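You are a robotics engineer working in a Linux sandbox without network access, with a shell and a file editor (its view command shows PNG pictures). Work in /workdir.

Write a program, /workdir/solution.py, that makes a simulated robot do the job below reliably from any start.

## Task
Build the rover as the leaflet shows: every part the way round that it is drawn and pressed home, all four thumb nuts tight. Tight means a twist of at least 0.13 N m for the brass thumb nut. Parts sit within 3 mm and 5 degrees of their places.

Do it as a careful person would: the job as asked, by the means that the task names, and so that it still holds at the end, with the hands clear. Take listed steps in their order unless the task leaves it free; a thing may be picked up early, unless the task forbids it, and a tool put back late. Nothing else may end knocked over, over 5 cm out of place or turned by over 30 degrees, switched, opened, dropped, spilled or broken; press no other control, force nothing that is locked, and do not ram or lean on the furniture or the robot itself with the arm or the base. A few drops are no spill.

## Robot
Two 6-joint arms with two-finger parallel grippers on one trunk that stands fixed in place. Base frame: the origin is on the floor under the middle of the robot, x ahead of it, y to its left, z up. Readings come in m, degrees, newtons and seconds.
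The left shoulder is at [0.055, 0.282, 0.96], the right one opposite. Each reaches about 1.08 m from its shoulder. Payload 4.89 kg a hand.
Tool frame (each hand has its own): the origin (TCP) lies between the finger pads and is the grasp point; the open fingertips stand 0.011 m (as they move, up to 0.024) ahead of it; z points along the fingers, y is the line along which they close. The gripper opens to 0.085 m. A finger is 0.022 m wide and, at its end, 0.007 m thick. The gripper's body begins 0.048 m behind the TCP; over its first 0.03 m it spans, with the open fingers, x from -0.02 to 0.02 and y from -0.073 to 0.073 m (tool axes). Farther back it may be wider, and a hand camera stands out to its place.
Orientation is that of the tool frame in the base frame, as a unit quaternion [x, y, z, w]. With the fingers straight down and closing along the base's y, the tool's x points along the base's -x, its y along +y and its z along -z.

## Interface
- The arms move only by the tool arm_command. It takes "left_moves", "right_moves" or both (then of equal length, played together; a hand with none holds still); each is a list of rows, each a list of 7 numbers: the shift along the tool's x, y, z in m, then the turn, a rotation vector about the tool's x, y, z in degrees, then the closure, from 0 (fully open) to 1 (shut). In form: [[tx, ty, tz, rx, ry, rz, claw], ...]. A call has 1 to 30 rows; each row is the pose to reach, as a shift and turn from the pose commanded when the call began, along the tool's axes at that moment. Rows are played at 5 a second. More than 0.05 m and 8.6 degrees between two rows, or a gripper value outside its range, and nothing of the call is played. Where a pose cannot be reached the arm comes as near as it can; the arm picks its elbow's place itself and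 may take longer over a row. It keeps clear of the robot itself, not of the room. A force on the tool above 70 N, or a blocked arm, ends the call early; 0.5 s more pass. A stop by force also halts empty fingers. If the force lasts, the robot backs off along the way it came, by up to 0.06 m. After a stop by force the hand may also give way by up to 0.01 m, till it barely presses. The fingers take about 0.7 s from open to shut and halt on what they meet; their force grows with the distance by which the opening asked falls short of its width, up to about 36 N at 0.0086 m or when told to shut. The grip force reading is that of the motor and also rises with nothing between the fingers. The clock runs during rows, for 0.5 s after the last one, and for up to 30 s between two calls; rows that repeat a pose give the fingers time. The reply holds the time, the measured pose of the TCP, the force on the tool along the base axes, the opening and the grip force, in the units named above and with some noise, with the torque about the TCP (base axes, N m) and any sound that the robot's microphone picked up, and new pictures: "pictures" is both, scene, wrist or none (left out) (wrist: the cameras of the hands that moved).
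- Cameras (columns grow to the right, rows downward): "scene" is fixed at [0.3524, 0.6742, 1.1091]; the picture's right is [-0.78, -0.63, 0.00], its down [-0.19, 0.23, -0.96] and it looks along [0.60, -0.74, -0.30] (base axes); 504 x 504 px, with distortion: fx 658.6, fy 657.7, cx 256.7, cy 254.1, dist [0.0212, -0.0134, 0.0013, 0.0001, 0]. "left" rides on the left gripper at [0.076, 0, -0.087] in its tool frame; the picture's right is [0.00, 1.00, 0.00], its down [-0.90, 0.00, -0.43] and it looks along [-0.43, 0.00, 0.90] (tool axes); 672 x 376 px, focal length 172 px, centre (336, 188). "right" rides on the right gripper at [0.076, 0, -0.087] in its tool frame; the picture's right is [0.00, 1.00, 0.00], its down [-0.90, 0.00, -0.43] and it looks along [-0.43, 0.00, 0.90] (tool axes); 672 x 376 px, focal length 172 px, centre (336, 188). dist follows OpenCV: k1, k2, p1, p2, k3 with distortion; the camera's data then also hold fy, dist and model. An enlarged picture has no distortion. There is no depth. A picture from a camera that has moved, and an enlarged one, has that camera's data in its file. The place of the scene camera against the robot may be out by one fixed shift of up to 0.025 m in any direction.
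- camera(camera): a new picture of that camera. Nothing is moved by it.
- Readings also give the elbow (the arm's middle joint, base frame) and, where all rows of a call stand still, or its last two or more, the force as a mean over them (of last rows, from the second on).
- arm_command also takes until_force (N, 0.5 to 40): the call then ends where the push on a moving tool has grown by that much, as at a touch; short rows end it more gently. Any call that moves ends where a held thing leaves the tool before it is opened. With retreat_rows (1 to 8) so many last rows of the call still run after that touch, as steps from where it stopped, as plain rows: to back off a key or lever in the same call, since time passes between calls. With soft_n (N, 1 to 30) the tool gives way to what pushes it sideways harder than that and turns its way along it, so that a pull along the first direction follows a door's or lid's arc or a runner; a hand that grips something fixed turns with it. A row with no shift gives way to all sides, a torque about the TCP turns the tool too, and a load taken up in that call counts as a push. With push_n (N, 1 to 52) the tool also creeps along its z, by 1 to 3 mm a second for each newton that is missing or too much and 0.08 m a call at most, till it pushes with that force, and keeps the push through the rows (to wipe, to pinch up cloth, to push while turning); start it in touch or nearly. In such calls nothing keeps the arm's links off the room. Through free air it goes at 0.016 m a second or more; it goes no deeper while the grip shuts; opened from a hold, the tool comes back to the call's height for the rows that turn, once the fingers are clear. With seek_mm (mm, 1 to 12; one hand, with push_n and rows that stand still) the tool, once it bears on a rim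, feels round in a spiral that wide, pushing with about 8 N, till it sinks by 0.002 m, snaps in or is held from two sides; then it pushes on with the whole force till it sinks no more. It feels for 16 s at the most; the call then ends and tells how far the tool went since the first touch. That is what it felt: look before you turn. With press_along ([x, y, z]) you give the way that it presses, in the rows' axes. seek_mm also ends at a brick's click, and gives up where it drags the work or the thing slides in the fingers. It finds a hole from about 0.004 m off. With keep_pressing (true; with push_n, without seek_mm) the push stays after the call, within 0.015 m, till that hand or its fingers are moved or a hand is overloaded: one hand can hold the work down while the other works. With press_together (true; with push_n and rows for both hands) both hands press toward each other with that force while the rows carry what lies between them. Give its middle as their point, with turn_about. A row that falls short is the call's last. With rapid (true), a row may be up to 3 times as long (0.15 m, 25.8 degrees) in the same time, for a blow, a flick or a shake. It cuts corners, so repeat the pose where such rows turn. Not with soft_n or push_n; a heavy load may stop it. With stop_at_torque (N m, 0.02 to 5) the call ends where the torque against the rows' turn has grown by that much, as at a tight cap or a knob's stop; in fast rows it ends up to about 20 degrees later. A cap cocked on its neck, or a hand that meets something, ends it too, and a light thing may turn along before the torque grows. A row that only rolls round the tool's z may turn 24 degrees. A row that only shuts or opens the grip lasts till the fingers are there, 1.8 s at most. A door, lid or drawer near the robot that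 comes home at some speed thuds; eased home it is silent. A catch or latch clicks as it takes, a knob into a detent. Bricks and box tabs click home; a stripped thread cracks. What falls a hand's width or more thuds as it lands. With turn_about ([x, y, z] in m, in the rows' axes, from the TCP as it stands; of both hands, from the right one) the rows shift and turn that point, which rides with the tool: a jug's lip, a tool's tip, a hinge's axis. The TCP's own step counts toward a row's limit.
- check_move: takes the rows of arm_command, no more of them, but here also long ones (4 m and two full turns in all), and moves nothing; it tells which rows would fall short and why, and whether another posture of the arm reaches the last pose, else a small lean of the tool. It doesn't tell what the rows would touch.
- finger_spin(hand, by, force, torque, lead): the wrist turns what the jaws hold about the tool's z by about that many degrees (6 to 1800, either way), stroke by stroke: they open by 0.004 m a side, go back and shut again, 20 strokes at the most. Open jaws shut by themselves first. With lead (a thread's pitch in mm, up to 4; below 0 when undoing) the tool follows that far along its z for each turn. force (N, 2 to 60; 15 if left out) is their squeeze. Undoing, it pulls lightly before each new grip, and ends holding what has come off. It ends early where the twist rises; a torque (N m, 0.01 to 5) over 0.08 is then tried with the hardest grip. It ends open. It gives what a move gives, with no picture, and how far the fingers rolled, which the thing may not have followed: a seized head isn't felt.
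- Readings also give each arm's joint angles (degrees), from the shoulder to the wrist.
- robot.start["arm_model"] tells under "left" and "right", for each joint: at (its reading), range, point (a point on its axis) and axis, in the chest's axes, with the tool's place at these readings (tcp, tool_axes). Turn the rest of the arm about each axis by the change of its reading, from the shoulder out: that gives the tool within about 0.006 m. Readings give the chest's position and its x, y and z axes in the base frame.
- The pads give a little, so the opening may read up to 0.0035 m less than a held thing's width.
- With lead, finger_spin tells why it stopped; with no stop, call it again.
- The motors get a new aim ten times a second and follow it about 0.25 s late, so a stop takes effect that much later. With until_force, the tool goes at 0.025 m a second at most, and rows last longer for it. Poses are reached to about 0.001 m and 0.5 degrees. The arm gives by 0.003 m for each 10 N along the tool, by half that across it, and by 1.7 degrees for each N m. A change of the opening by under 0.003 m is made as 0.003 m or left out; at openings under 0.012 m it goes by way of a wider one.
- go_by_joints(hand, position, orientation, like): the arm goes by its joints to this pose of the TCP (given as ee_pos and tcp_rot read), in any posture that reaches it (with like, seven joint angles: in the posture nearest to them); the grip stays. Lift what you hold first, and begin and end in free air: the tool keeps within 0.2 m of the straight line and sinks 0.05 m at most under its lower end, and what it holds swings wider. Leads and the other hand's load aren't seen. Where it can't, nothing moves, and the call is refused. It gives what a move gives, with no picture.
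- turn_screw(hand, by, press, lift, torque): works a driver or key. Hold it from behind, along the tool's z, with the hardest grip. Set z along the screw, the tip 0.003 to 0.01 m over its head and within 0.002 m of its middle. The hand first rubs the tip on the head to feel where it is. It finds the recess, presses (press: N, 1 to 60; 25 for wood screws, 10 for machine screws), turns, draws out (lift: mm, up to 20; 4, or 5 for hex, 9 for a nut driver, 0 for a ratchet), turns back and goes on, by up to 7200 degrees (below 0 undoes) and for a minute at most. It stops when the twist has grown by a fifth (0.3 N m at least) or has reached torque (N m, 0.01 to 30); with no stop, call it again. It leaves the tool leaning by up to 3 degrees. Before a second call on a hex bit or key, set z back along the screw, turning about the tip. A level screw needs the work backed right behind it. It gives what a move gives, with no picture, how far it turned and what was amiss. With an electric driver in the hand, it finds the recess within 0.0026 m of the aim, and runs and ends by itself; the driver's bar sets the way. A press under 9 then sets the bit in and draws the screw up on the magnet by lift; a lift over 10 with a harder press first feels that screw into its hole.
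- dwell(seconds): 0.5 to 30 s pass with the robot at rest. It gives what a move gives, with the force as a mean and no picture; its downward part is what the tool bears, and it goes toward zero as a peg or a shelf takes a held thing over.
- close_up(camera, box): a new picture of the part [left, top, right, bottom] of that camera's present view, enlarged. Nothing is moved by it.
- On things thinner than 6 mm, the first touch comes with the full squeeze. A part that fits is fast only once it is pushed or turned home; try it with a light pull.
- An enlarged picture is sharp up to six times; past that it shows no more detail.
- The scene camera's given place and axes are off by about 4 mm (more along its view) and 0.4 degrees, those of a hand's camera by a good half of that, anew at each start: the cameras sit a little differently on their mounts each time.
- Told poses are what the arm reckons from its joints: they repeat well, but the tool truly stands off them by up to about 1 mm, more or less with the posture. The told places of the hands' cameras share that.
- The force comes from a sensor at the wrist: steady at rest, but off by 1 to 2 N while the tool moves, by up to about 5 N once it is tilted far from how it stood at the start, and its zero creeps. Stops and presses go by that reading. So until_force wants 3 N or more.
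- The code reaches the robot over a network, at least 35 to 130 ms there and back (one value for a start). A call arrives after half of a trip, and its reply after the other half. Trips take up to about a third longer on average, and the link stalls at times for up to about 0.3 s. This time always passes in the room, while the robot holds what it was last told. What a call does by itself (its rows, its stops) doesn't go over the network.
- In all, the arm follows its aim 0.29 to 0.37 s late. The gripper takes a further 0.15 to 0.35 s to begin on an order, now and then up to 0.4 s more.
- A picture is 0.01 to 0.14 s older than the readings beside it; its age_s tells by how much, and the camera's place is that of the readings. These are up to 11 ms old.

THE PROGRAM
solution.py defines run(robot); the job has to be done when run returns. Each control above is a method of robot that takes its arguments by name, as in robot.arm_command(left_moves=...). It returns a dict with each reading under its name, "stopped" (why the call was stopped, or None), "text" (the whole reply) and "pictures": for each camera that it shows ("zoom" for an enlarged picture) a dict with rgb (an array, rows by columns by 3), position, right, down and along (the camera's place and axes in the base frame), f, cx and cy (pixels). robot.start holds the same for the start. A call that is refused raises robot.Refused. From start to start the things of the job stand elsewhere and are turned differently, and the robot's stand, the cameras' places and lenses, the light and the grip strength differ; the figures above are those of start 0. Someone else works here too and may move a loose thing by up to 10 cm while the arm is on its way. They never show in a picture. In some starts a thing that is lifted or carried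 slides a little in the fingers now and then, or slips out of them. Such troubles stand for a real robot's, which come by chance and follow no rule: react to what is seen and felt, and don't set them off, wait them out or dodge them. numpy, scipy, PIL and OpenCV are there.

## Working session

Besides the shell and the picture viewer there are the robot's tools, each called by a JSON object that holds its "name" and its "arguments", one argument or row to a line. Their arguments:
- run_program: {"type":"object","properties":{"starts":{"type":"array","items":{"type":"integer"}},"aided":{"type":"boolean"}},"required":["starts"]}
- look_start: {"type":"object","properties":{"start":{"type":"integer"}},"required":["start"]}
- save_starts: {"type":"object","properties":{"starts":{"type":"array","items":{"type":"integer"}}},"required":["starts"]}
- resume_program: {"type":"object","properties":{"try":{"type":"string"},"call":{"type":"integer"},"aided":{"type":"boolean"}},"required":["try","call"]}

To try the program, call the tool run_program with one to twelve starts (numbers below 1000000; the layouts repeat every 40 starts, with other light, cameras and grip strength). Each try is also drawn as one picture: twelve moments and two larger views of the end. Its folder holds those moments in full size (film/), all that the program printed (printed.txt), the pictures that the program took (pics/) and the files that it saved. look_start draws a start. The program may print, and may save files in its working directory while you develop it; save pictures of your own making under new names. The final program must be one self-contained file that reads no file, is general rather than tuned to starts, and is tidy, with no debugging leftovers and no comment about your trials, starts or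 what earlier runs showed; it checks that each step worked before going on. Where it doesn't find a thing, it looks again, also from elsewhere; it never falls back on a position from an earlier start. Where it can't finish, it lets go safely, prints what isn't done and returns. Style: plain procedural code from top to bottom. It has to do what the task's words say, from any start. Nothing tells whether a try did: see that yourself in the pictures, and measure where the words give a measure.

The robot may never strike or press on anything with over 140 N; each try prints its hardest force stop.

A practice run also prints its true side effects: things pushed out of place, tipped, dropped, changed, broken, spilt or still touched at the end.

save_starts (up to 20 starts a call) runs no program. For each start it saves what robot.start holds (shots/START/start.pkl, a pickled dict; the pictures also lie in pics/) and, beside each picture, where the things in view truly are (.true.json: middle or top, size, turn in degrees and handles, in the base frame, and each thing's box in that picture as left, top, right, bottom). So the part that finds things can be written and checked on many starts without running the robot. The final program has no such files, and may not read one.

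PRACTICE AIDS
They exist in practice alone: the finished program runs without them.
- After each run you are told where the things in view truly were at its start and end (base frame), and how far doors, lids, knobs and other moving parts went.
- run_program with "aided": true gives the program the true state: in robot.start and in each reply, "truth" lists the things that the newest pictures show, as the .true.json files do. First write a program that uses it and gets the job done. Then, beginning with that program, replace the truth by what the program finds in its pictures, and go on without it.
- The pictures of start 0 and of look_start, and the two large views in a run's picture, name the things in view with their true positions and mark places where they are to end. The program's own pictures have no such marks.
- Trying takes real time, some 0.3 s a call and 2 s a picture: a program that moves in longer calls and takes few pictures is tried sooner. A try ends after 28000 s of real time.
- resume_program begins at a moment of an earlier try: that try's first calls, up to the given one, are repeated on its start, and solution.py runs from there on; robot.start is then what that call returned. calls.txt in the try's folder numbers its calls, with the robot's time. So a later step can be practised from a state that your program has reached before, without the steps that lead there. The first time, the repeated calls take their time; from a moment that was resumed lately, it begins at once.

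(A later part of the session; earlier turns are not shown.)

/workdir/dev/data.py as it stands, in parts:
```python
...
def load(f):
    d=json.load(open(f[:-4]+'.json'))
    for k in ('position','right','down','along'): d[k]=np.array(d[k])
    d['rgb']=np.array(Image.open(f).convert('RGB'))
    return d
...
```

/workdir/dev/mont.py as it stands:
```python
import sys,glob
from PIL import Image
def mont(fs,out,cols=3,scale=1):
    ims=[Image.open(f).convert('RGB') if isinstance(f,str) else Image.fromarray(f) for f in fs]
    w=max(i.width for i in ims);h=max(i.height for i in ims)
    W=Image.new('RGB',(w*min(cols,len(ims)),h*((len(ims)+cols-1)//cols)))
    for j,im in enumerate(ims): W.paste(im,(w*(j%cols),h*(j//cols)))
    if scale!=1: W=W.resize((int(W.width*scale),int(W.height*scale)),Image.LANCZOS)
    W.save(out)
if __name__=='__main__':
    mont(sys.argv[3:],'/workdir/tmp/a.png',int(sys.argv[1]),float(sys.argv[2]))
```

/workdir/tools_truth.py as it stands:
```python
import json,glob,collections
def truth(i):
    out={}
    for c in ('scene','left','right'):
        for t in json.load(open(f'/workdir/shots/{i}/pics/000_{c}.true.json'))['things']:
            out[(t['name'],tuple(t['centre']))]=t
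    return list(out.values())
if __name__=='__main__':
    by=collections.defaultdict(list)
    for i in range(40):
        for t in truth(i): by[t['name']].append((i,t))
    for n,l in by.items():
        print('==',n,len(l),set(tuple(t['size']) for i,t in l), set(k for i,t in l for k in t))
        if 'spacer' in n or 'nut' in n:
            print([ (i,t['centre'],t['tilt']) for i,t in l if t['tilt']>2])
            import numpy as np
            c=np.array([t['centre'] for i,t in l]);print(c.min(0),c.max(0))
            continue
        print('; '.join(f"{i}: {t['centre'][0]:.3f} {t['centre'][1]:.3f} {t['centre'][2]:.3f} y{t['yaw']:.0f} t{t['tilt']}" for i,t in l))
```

```bash
cd /workdir; ls runs/003_start3/pics runs/004_start3/pics | head -60; ls runs/012_start34 runs/010_start34; python -c "
from tools_truth import *
for t in truth(34): print(t)"
```

```text
runs/003_start3/pics:
000_left.json
000_left.png
000_right.json
000_right.png
000_scene.json
000_scene.png
001_zoom.json
001_zoom.png
002_zoom.json
002_zoom.png
003_zoom.json
003_zoom.png
004_zoom.json
004_zoom.png
005_zoom.json
005_zoom.png
006_zoom.json
006_zoom.png
007_zoom.json
007_zoom.png
008_zoom.json
008_zoom.png
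009_zoom.json
009_zoom.png
010_zoom.json
010_zoom.png

runs/004_start3/pics:
000_left.json
000_left.png
000_right.json
000_right.png
000_scene.json
000_scene.png
002_right.json
002_right.png
003_zoom.json
003_zoom.png
004_zoom.json
004_zoom.png
005_zoom.json
005_zoom.png
006_zoom.json
006_zoom.png
008_zoom.json
008_zoom.png
011_zoom.json
011_zoom.png
015_zoom.json
015_zoom.png
016_zoom.json
016_zoom.png
018_zoom.json
018_zoom.png
runs/010_start34:
calls.txt
film
film.png
log.pkl
pics
printed.txt
solution.py

runs/012_start34:
calls.txt
film
film.png
log.pkl
pics
printed.txt
solution.py
{'name': 'rover chassis', 'centre': [0.649, 0.04, 0.767], 'size': [0.108, 0.176, 0.053], 'yaw': -95.0, 'tilt': 0, 'foot_top_z': [0.74, 0.793], 'box': [409, 132, 471, 203]}
{'name': 'orange nine volt battery', 'centre': [0.543, 0.36, 0.753], 'size': [0.026, 0.048, 0.017], 'yaw': -89.0, 'tilt': 0, 'foot_top_z': [0.745, 0.762], 'box': [577, 114, 602, 136]}
{'name': 'white spacer', 'centre': [0.758, 0.173, 0.754], 'size': [0.012, 0.012, 0.028], 'yaw': -2.0, 'tilt': 0, 'foot_top_z': [0.74, 0.768], 'box': [468, 200, 480, 209]}
{'name': 'white spacer', 'centre': [0.541, 0.401, 0.759], 'size': [0.012, 0.012, 0.028], 'yaw': 148.0, 'tilt': 0, 'foot_top_z': [0.745, 0.773], 'box': [595, 121, 619, 128]}
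{'name': 'white spacer', 'centre': [0.604, 0.367, 0.759], 'size': [0.012, 0.012, 0.028], 'yaw': -52.0, 'tilt': 0, 'foot_top_z': [0.745, 0.773], 'box': [566, 148, 586, 156]}
{'name': 'white spacer', 'centre': [0.49, 0.372, 0.759], 'size': [0.012, 0.012, 0.028], 'yaw': 84.0, 'tilt': 0, 'foot_top_z': [0.745, 0.773], 'box': [597, 96, 622, 103]}
{'name': 'teal deck', 'centre': [0.712, 0.314, 0.764], 'size': [0.096, 0.16, 0.014], 'yaw': 12.0, 'tilt': 0, 'foot_top_z': [0.757, 0.771], 'box': [498, 169, 571, 211]}
{'name': 'red-ended gear motor', 'centre': [0.529, 0.242, 0.756], 'size': [0.019, 0.066, 0.022], 'yaw': -89.0, 'tilt': 0, 'foot_top_z': [0.745, 0.768], 'box': [524, 103, 556, 134]}
{'name': 'rover wheel', 'centre': [0.543, 0.283, 0.773], 'size': [0.056, 0.056, 0.036], 'yaw': -91.0, 'tilt': 90, 'foot_top_z': [0.745, 0.801], 'box': [547, 113, 587, 139]}
{'name': 'blue-ended gear motor', 'centre': [0.592, -0.159, 0.756], 'size': [0.019, 0.066, 0.022], 'yaw': -98.0, 'tilt': 0, 'foot_top_z': [0.745, 0.768], 'box': [356, 132, 370, 161]}
{'name': 'rover wheel', 'centre': [0.557, -0.208, 0.773], 'size': [0.056, 0.056, 0.036], 'yaw': -92.0, 'tilt': 90, 'foot_top_z': [0.745, 0.801], 'box': [335, 120, 351, 146]}
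{'name': 'red bumper', 'centre': [0.633, -0.09, 0.747], 'size': [0.084, 0.015, 0.018], 'yaw': 15.0, 'tilt': 90, 'foot_top_z': [0.74, 0.755], 'box': [381, 146, 392, 178]}
{'name': 'brass thumb nut', 'centre': [0.716, -0.131, 0.751], 'size': [0.019, 0.02, 0.011], 'yaw': -70.0, 'tilt': 7, 'foot_top_z': [0.744, 0.758], 'box': [366, 187, 373, 195]}
{'name': 'brass thumb nut', 'centre': [0.667, -0.216, 0.75], 'size': [0.019, 0.02, 0.011], 'yaw': -62.0, 'tilt': 0, 'foot_top_z': [0.745, 0.756], 'box': [335, 171, 343, 179]}
{'name': 'brass thumb nut', 'centre': [0.718, -0.248, 0.75], 'size': [0.019, 0.02, 0.011], 'yaw': 65.0, 'tilt': 0, 'foot_top_z': [0.745, 0.756], 'box': [324, 188, 331, 196]}
{'name': 'brass thumb nut', 'centre': [0.75, -0.304, 0.75], 'size': [0.019, 0.02, 0.011], 'yaw': 171.0, 'tilt': 0, 'foot_top_z': [0.745, 0.756], 'box': [305, 198, 312, 206]}
```

View /workdir/start0/pics/000_scene.png

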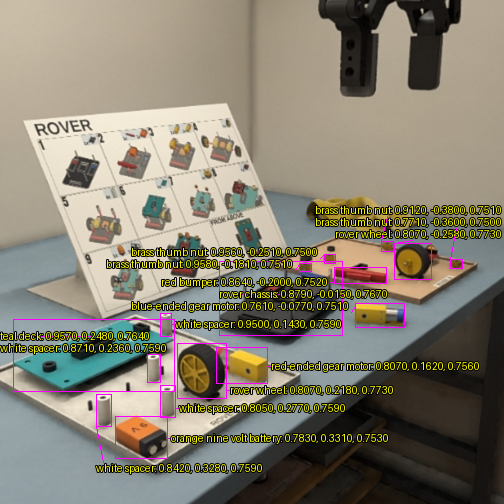

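```bash
cd /workdir; python dev/mont.py 3 0.9 runs/004_start3/pics/*zoom.png
```

```text
(no output)
```

View /workdir/tmp/a.png

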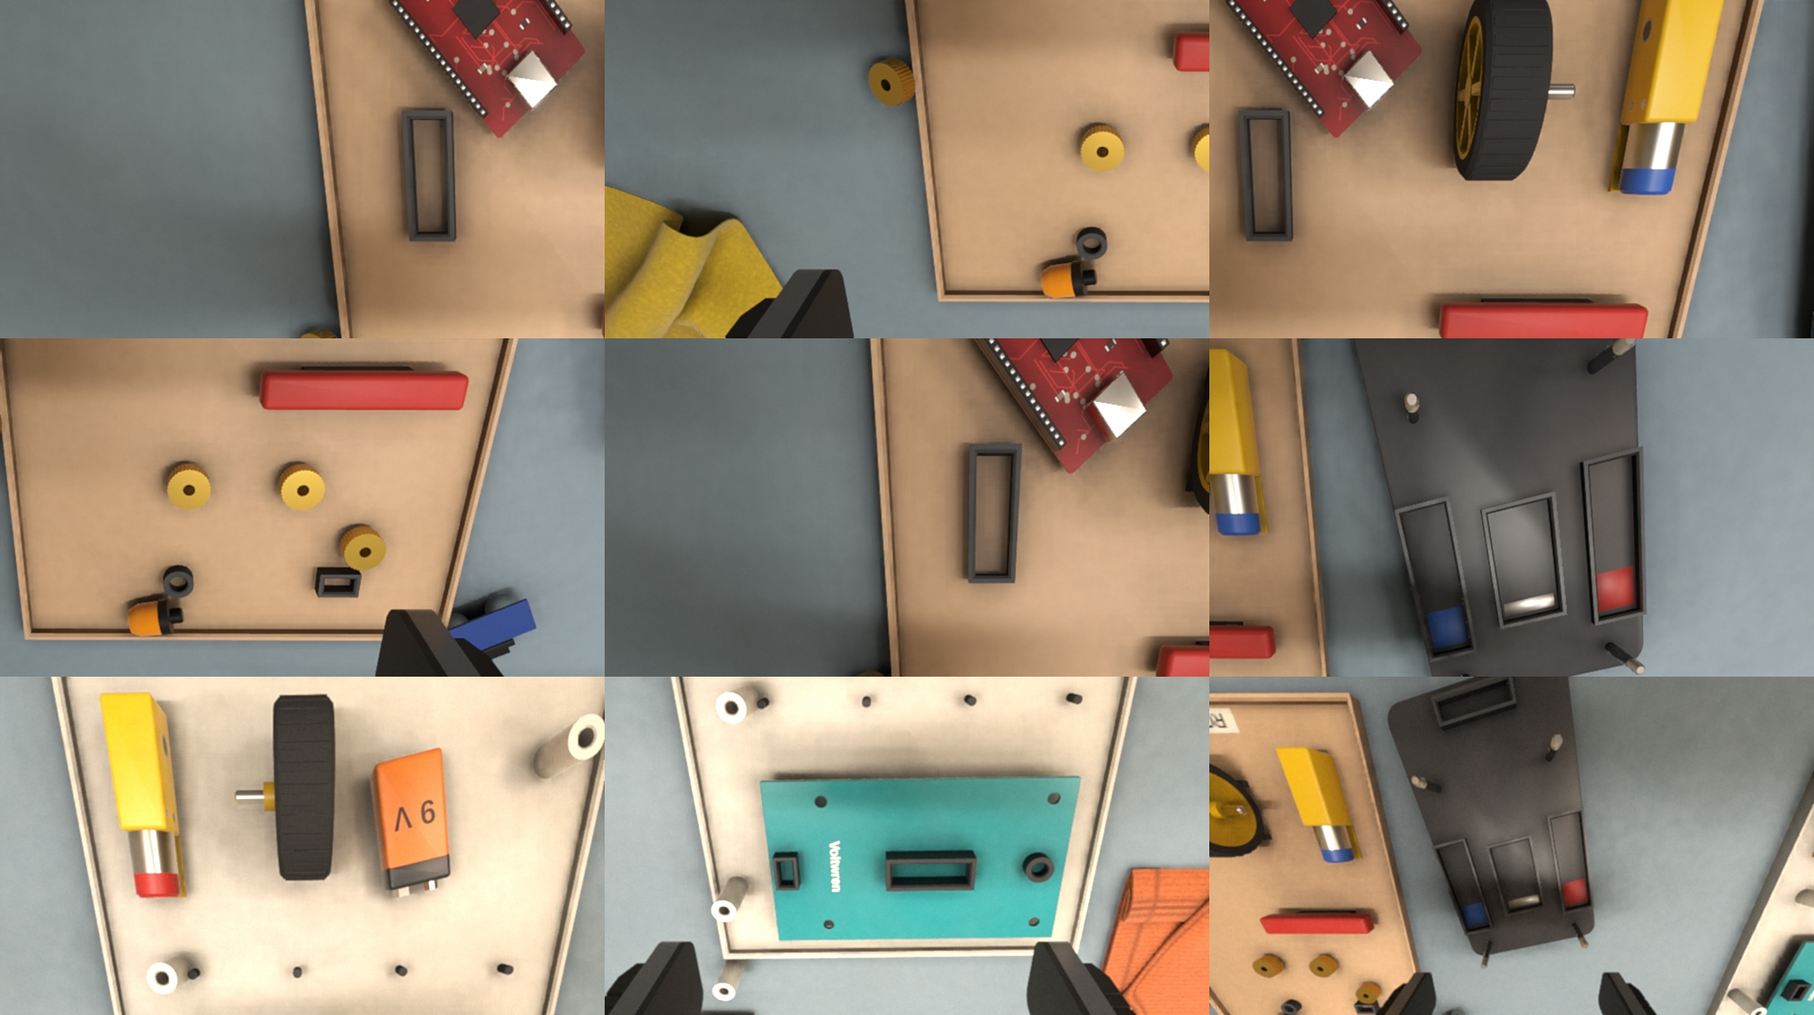

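```bash
cd /workdir; python dev/mont.py 4 0.95 runs/003_start3/pics/*zoom.png
```

```text
(no output)
```

View /workdir/tmp/a.png

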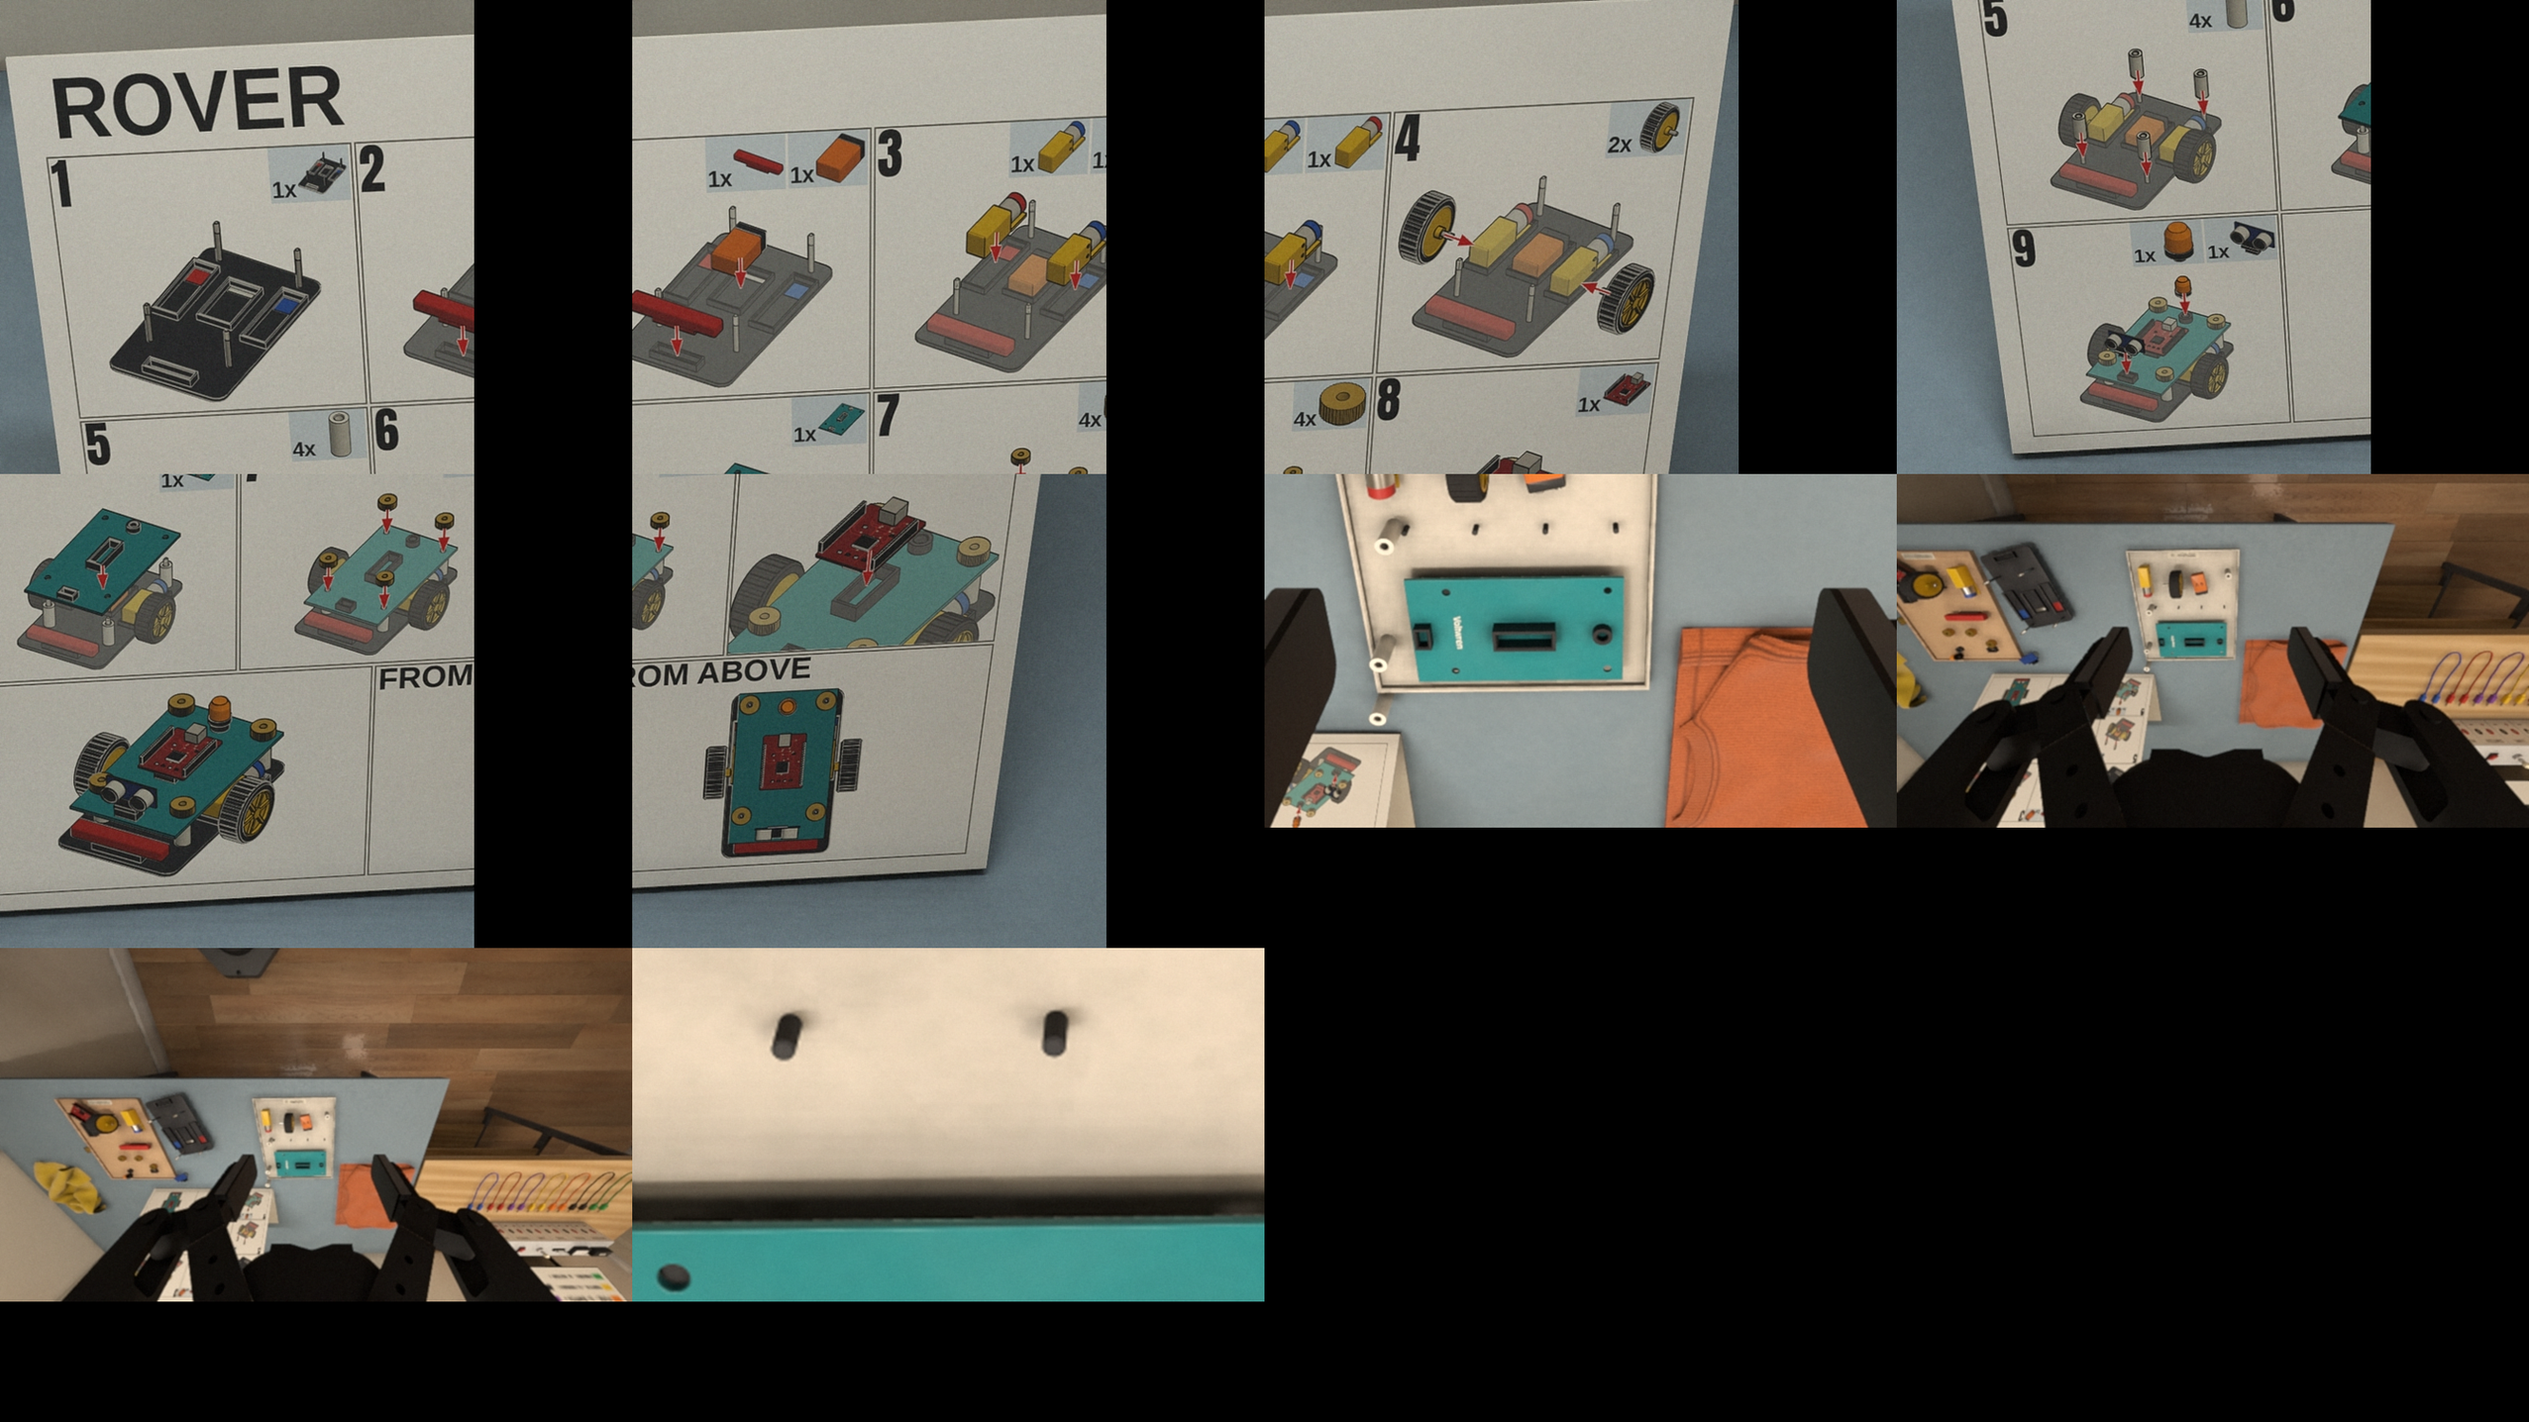

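```bash
cd /workdir; cat > dev/det.py <<'E'
import pickle,sys,numpy as np
sys.path.insert(0,'/workdir'); sys.path.insert(0,'/workdir/dev')
L=pickle.load(open('/workdir/runs/010_start34/log.pkl','rb')); R=pickle.load(open('/workdir/runs/012_start34/log.pkl','rb'))
for p in L+R:
    for k in ('position','right','down','along'): p[k]=np.array(p[k],float)
D={'deck':L[45:50],'battery':L[50:55],'spacer':L[55:60],'motorR':L[60:65],'wheelL':L[65:70],'trayA':L[70:75],'fingers':L[79:85],
   'board':R[0:5],'bumper':R[5:10],'chassis':R[10:15],'lamp':R[15:20],'motorB':R[20:25],'nut':R[25:30],'sensor':R[30:35],'trayB':R[35:40],'wheelR':R[40:45],'gripper':R[45:49]}
if __name__=='__main__':
    from mont import mont
    mont([p['rgb'] for n in sys.argv[2:] for p in D[n]],'/workdir/tmp/a.png',3,float(sys.argv[1]))
    for n in sys.argv[2:]:
        for p in D[n]: print(n,np.round(p['position'],3),round(p['f']),round(p['cx']),round(p['cy']))
E
python dev/det.py 1 chassis
```

```text
chassis [0.68  0.205 0.896] 343 337 221
chassis [0.513 0.137 0.897] 343 337 221
chassis [ 0.512 -0.056  0.897] 343 335 223
chassis [ 0.679 -0.125  0.897] 343 337 221
chassis [0.65  0.04  0.974] 343 335 352
```

View /workdir/tmp/a.png

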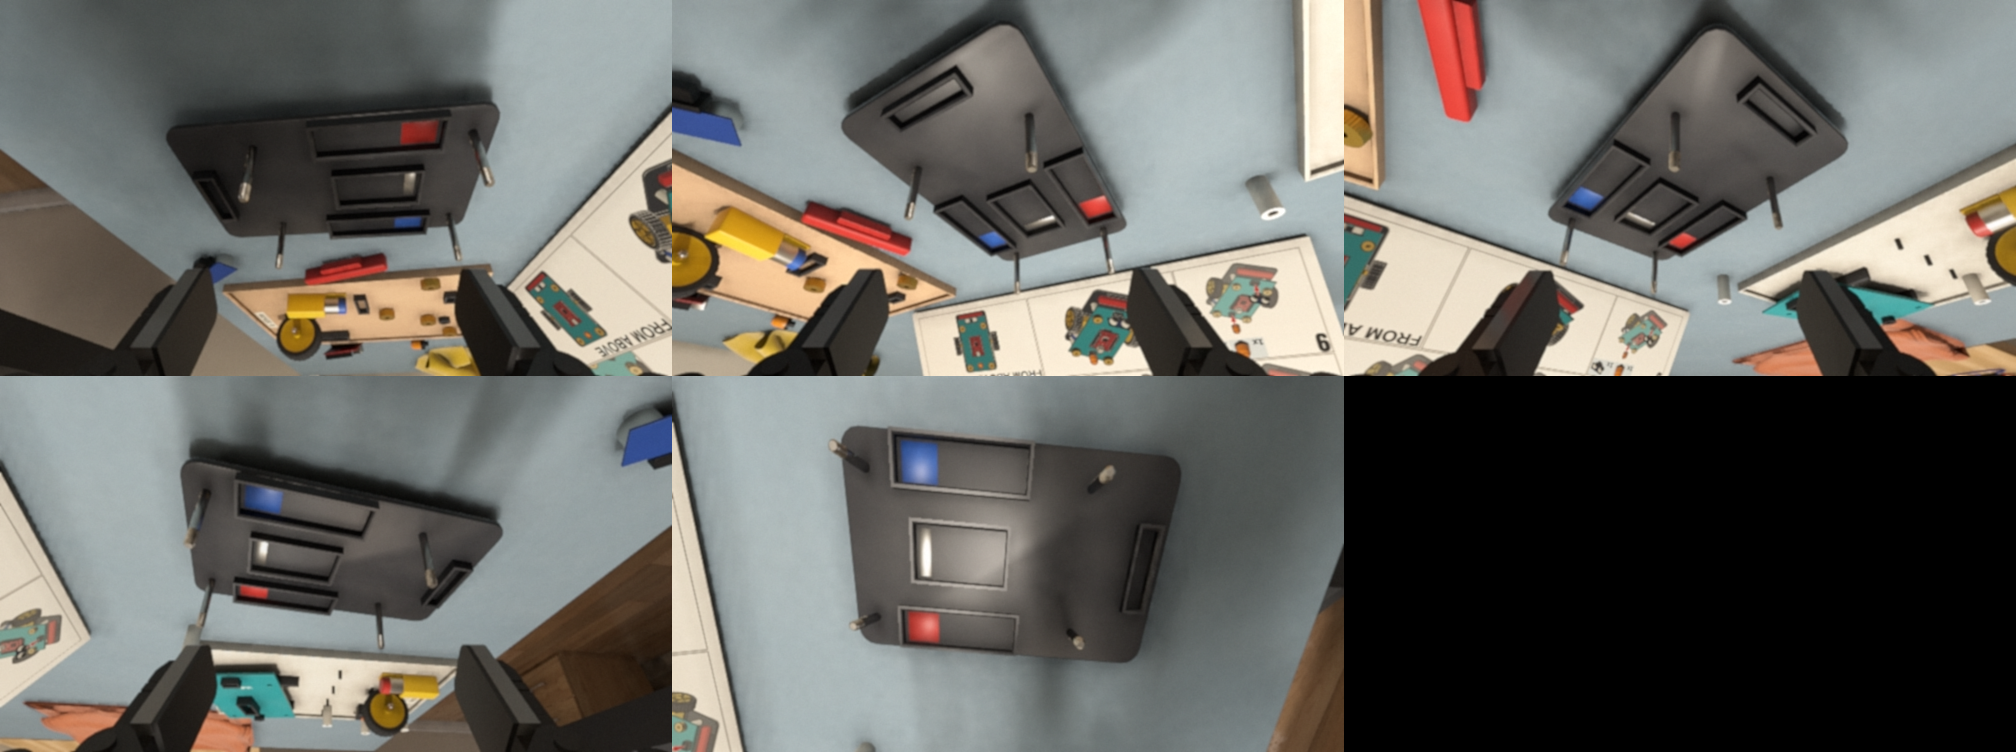

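```bash
cd /workdir; python dev/det.py 0.95 battery motorR motorB
```

```text
battery [0.543 0.36  0.952] 1029 332 680
battery [0.569 0.51  0.881] 1030 335 289
battery [0.417 0.448 0.882] 1029 333 285
battery [0.417 0.273 0.881] 1030 340 288
battery [0.569 0.21  0.881] 1029 337 288
motorR [0.529 0.242 0.956] 858 336 598
motorR [0.555 0.393 0.884] 858 335 272
motorR [0.403 0.33  0.885] 858 332 270
motorR [0.403 0.155 0.884] 858 337 273
motorR [0.555 0.092 0.885] 858 336 273
motorB [ 0.62  -0.009  0.885] 858 338 270
motorB [ 0.469 -0.071  0.885] 858 336 272
motorB [ 0.468 -0.246  0.885] 858 338 274
motorB [ 0.62  -0.31   0.884] 858 336 268
motorB [ 0.593 -0.158  0.956] 858 333 600
```

View /workdir/tmp/a.png

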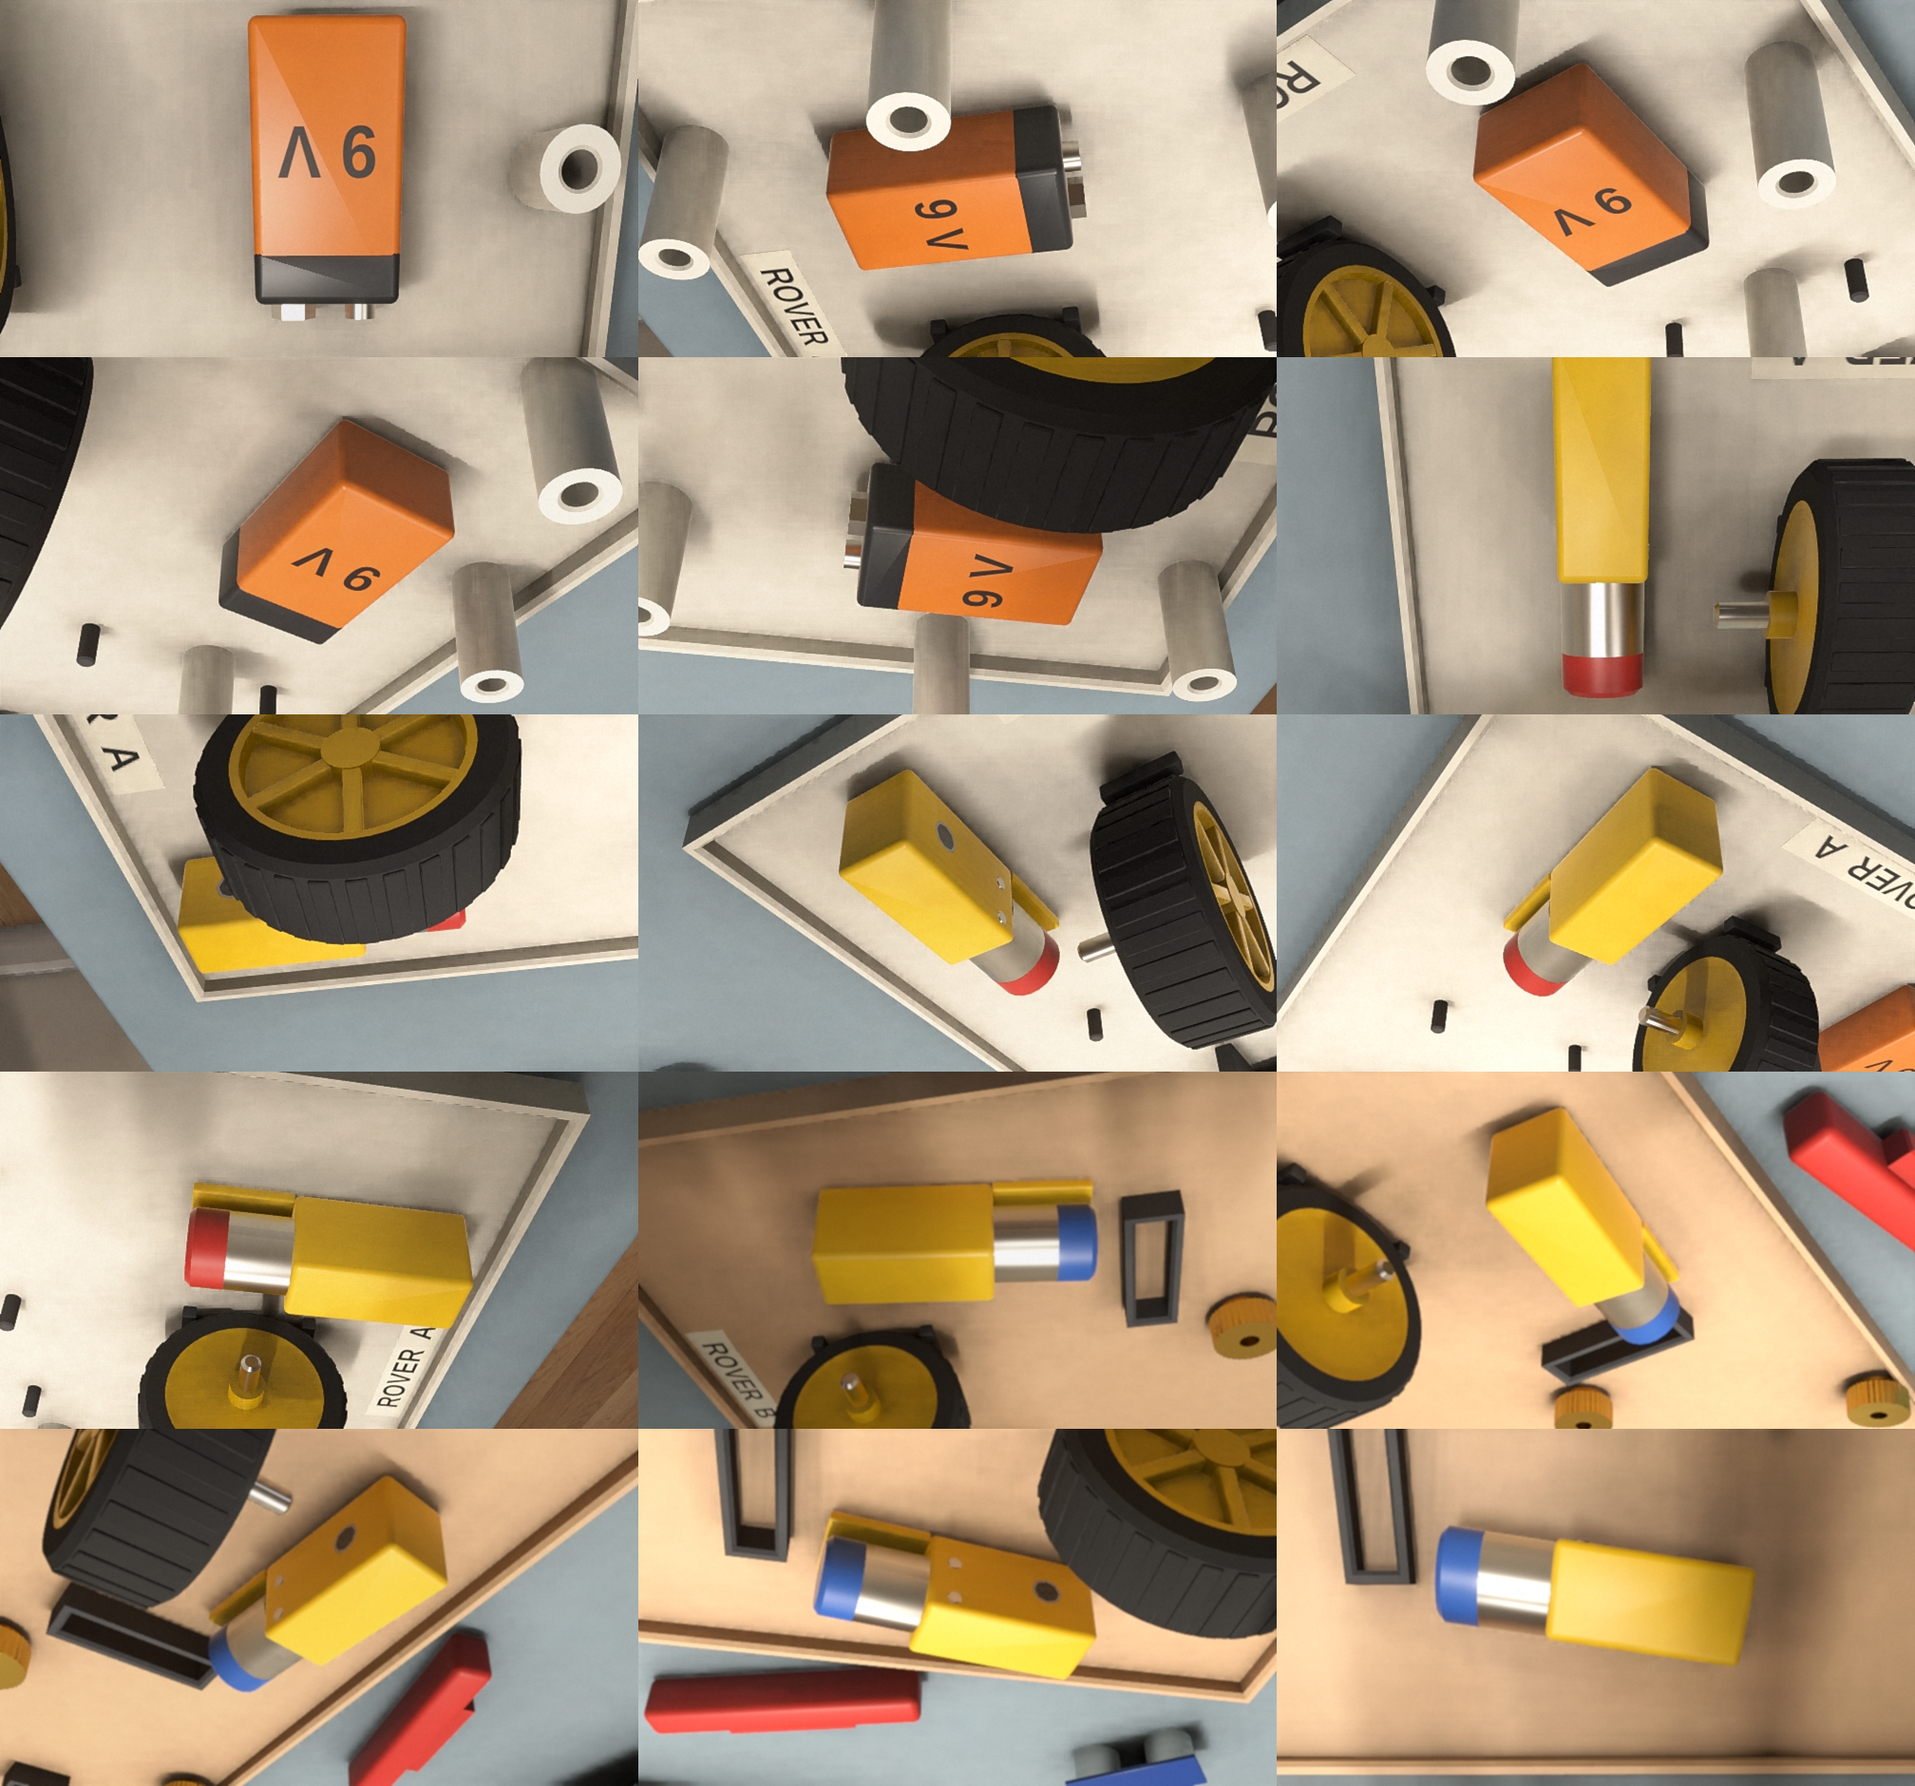

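```bash
cd /workdir; python dev/det.py 0.9 lamp sensor board bumper >/dev/null
```

```text
(no output)
```

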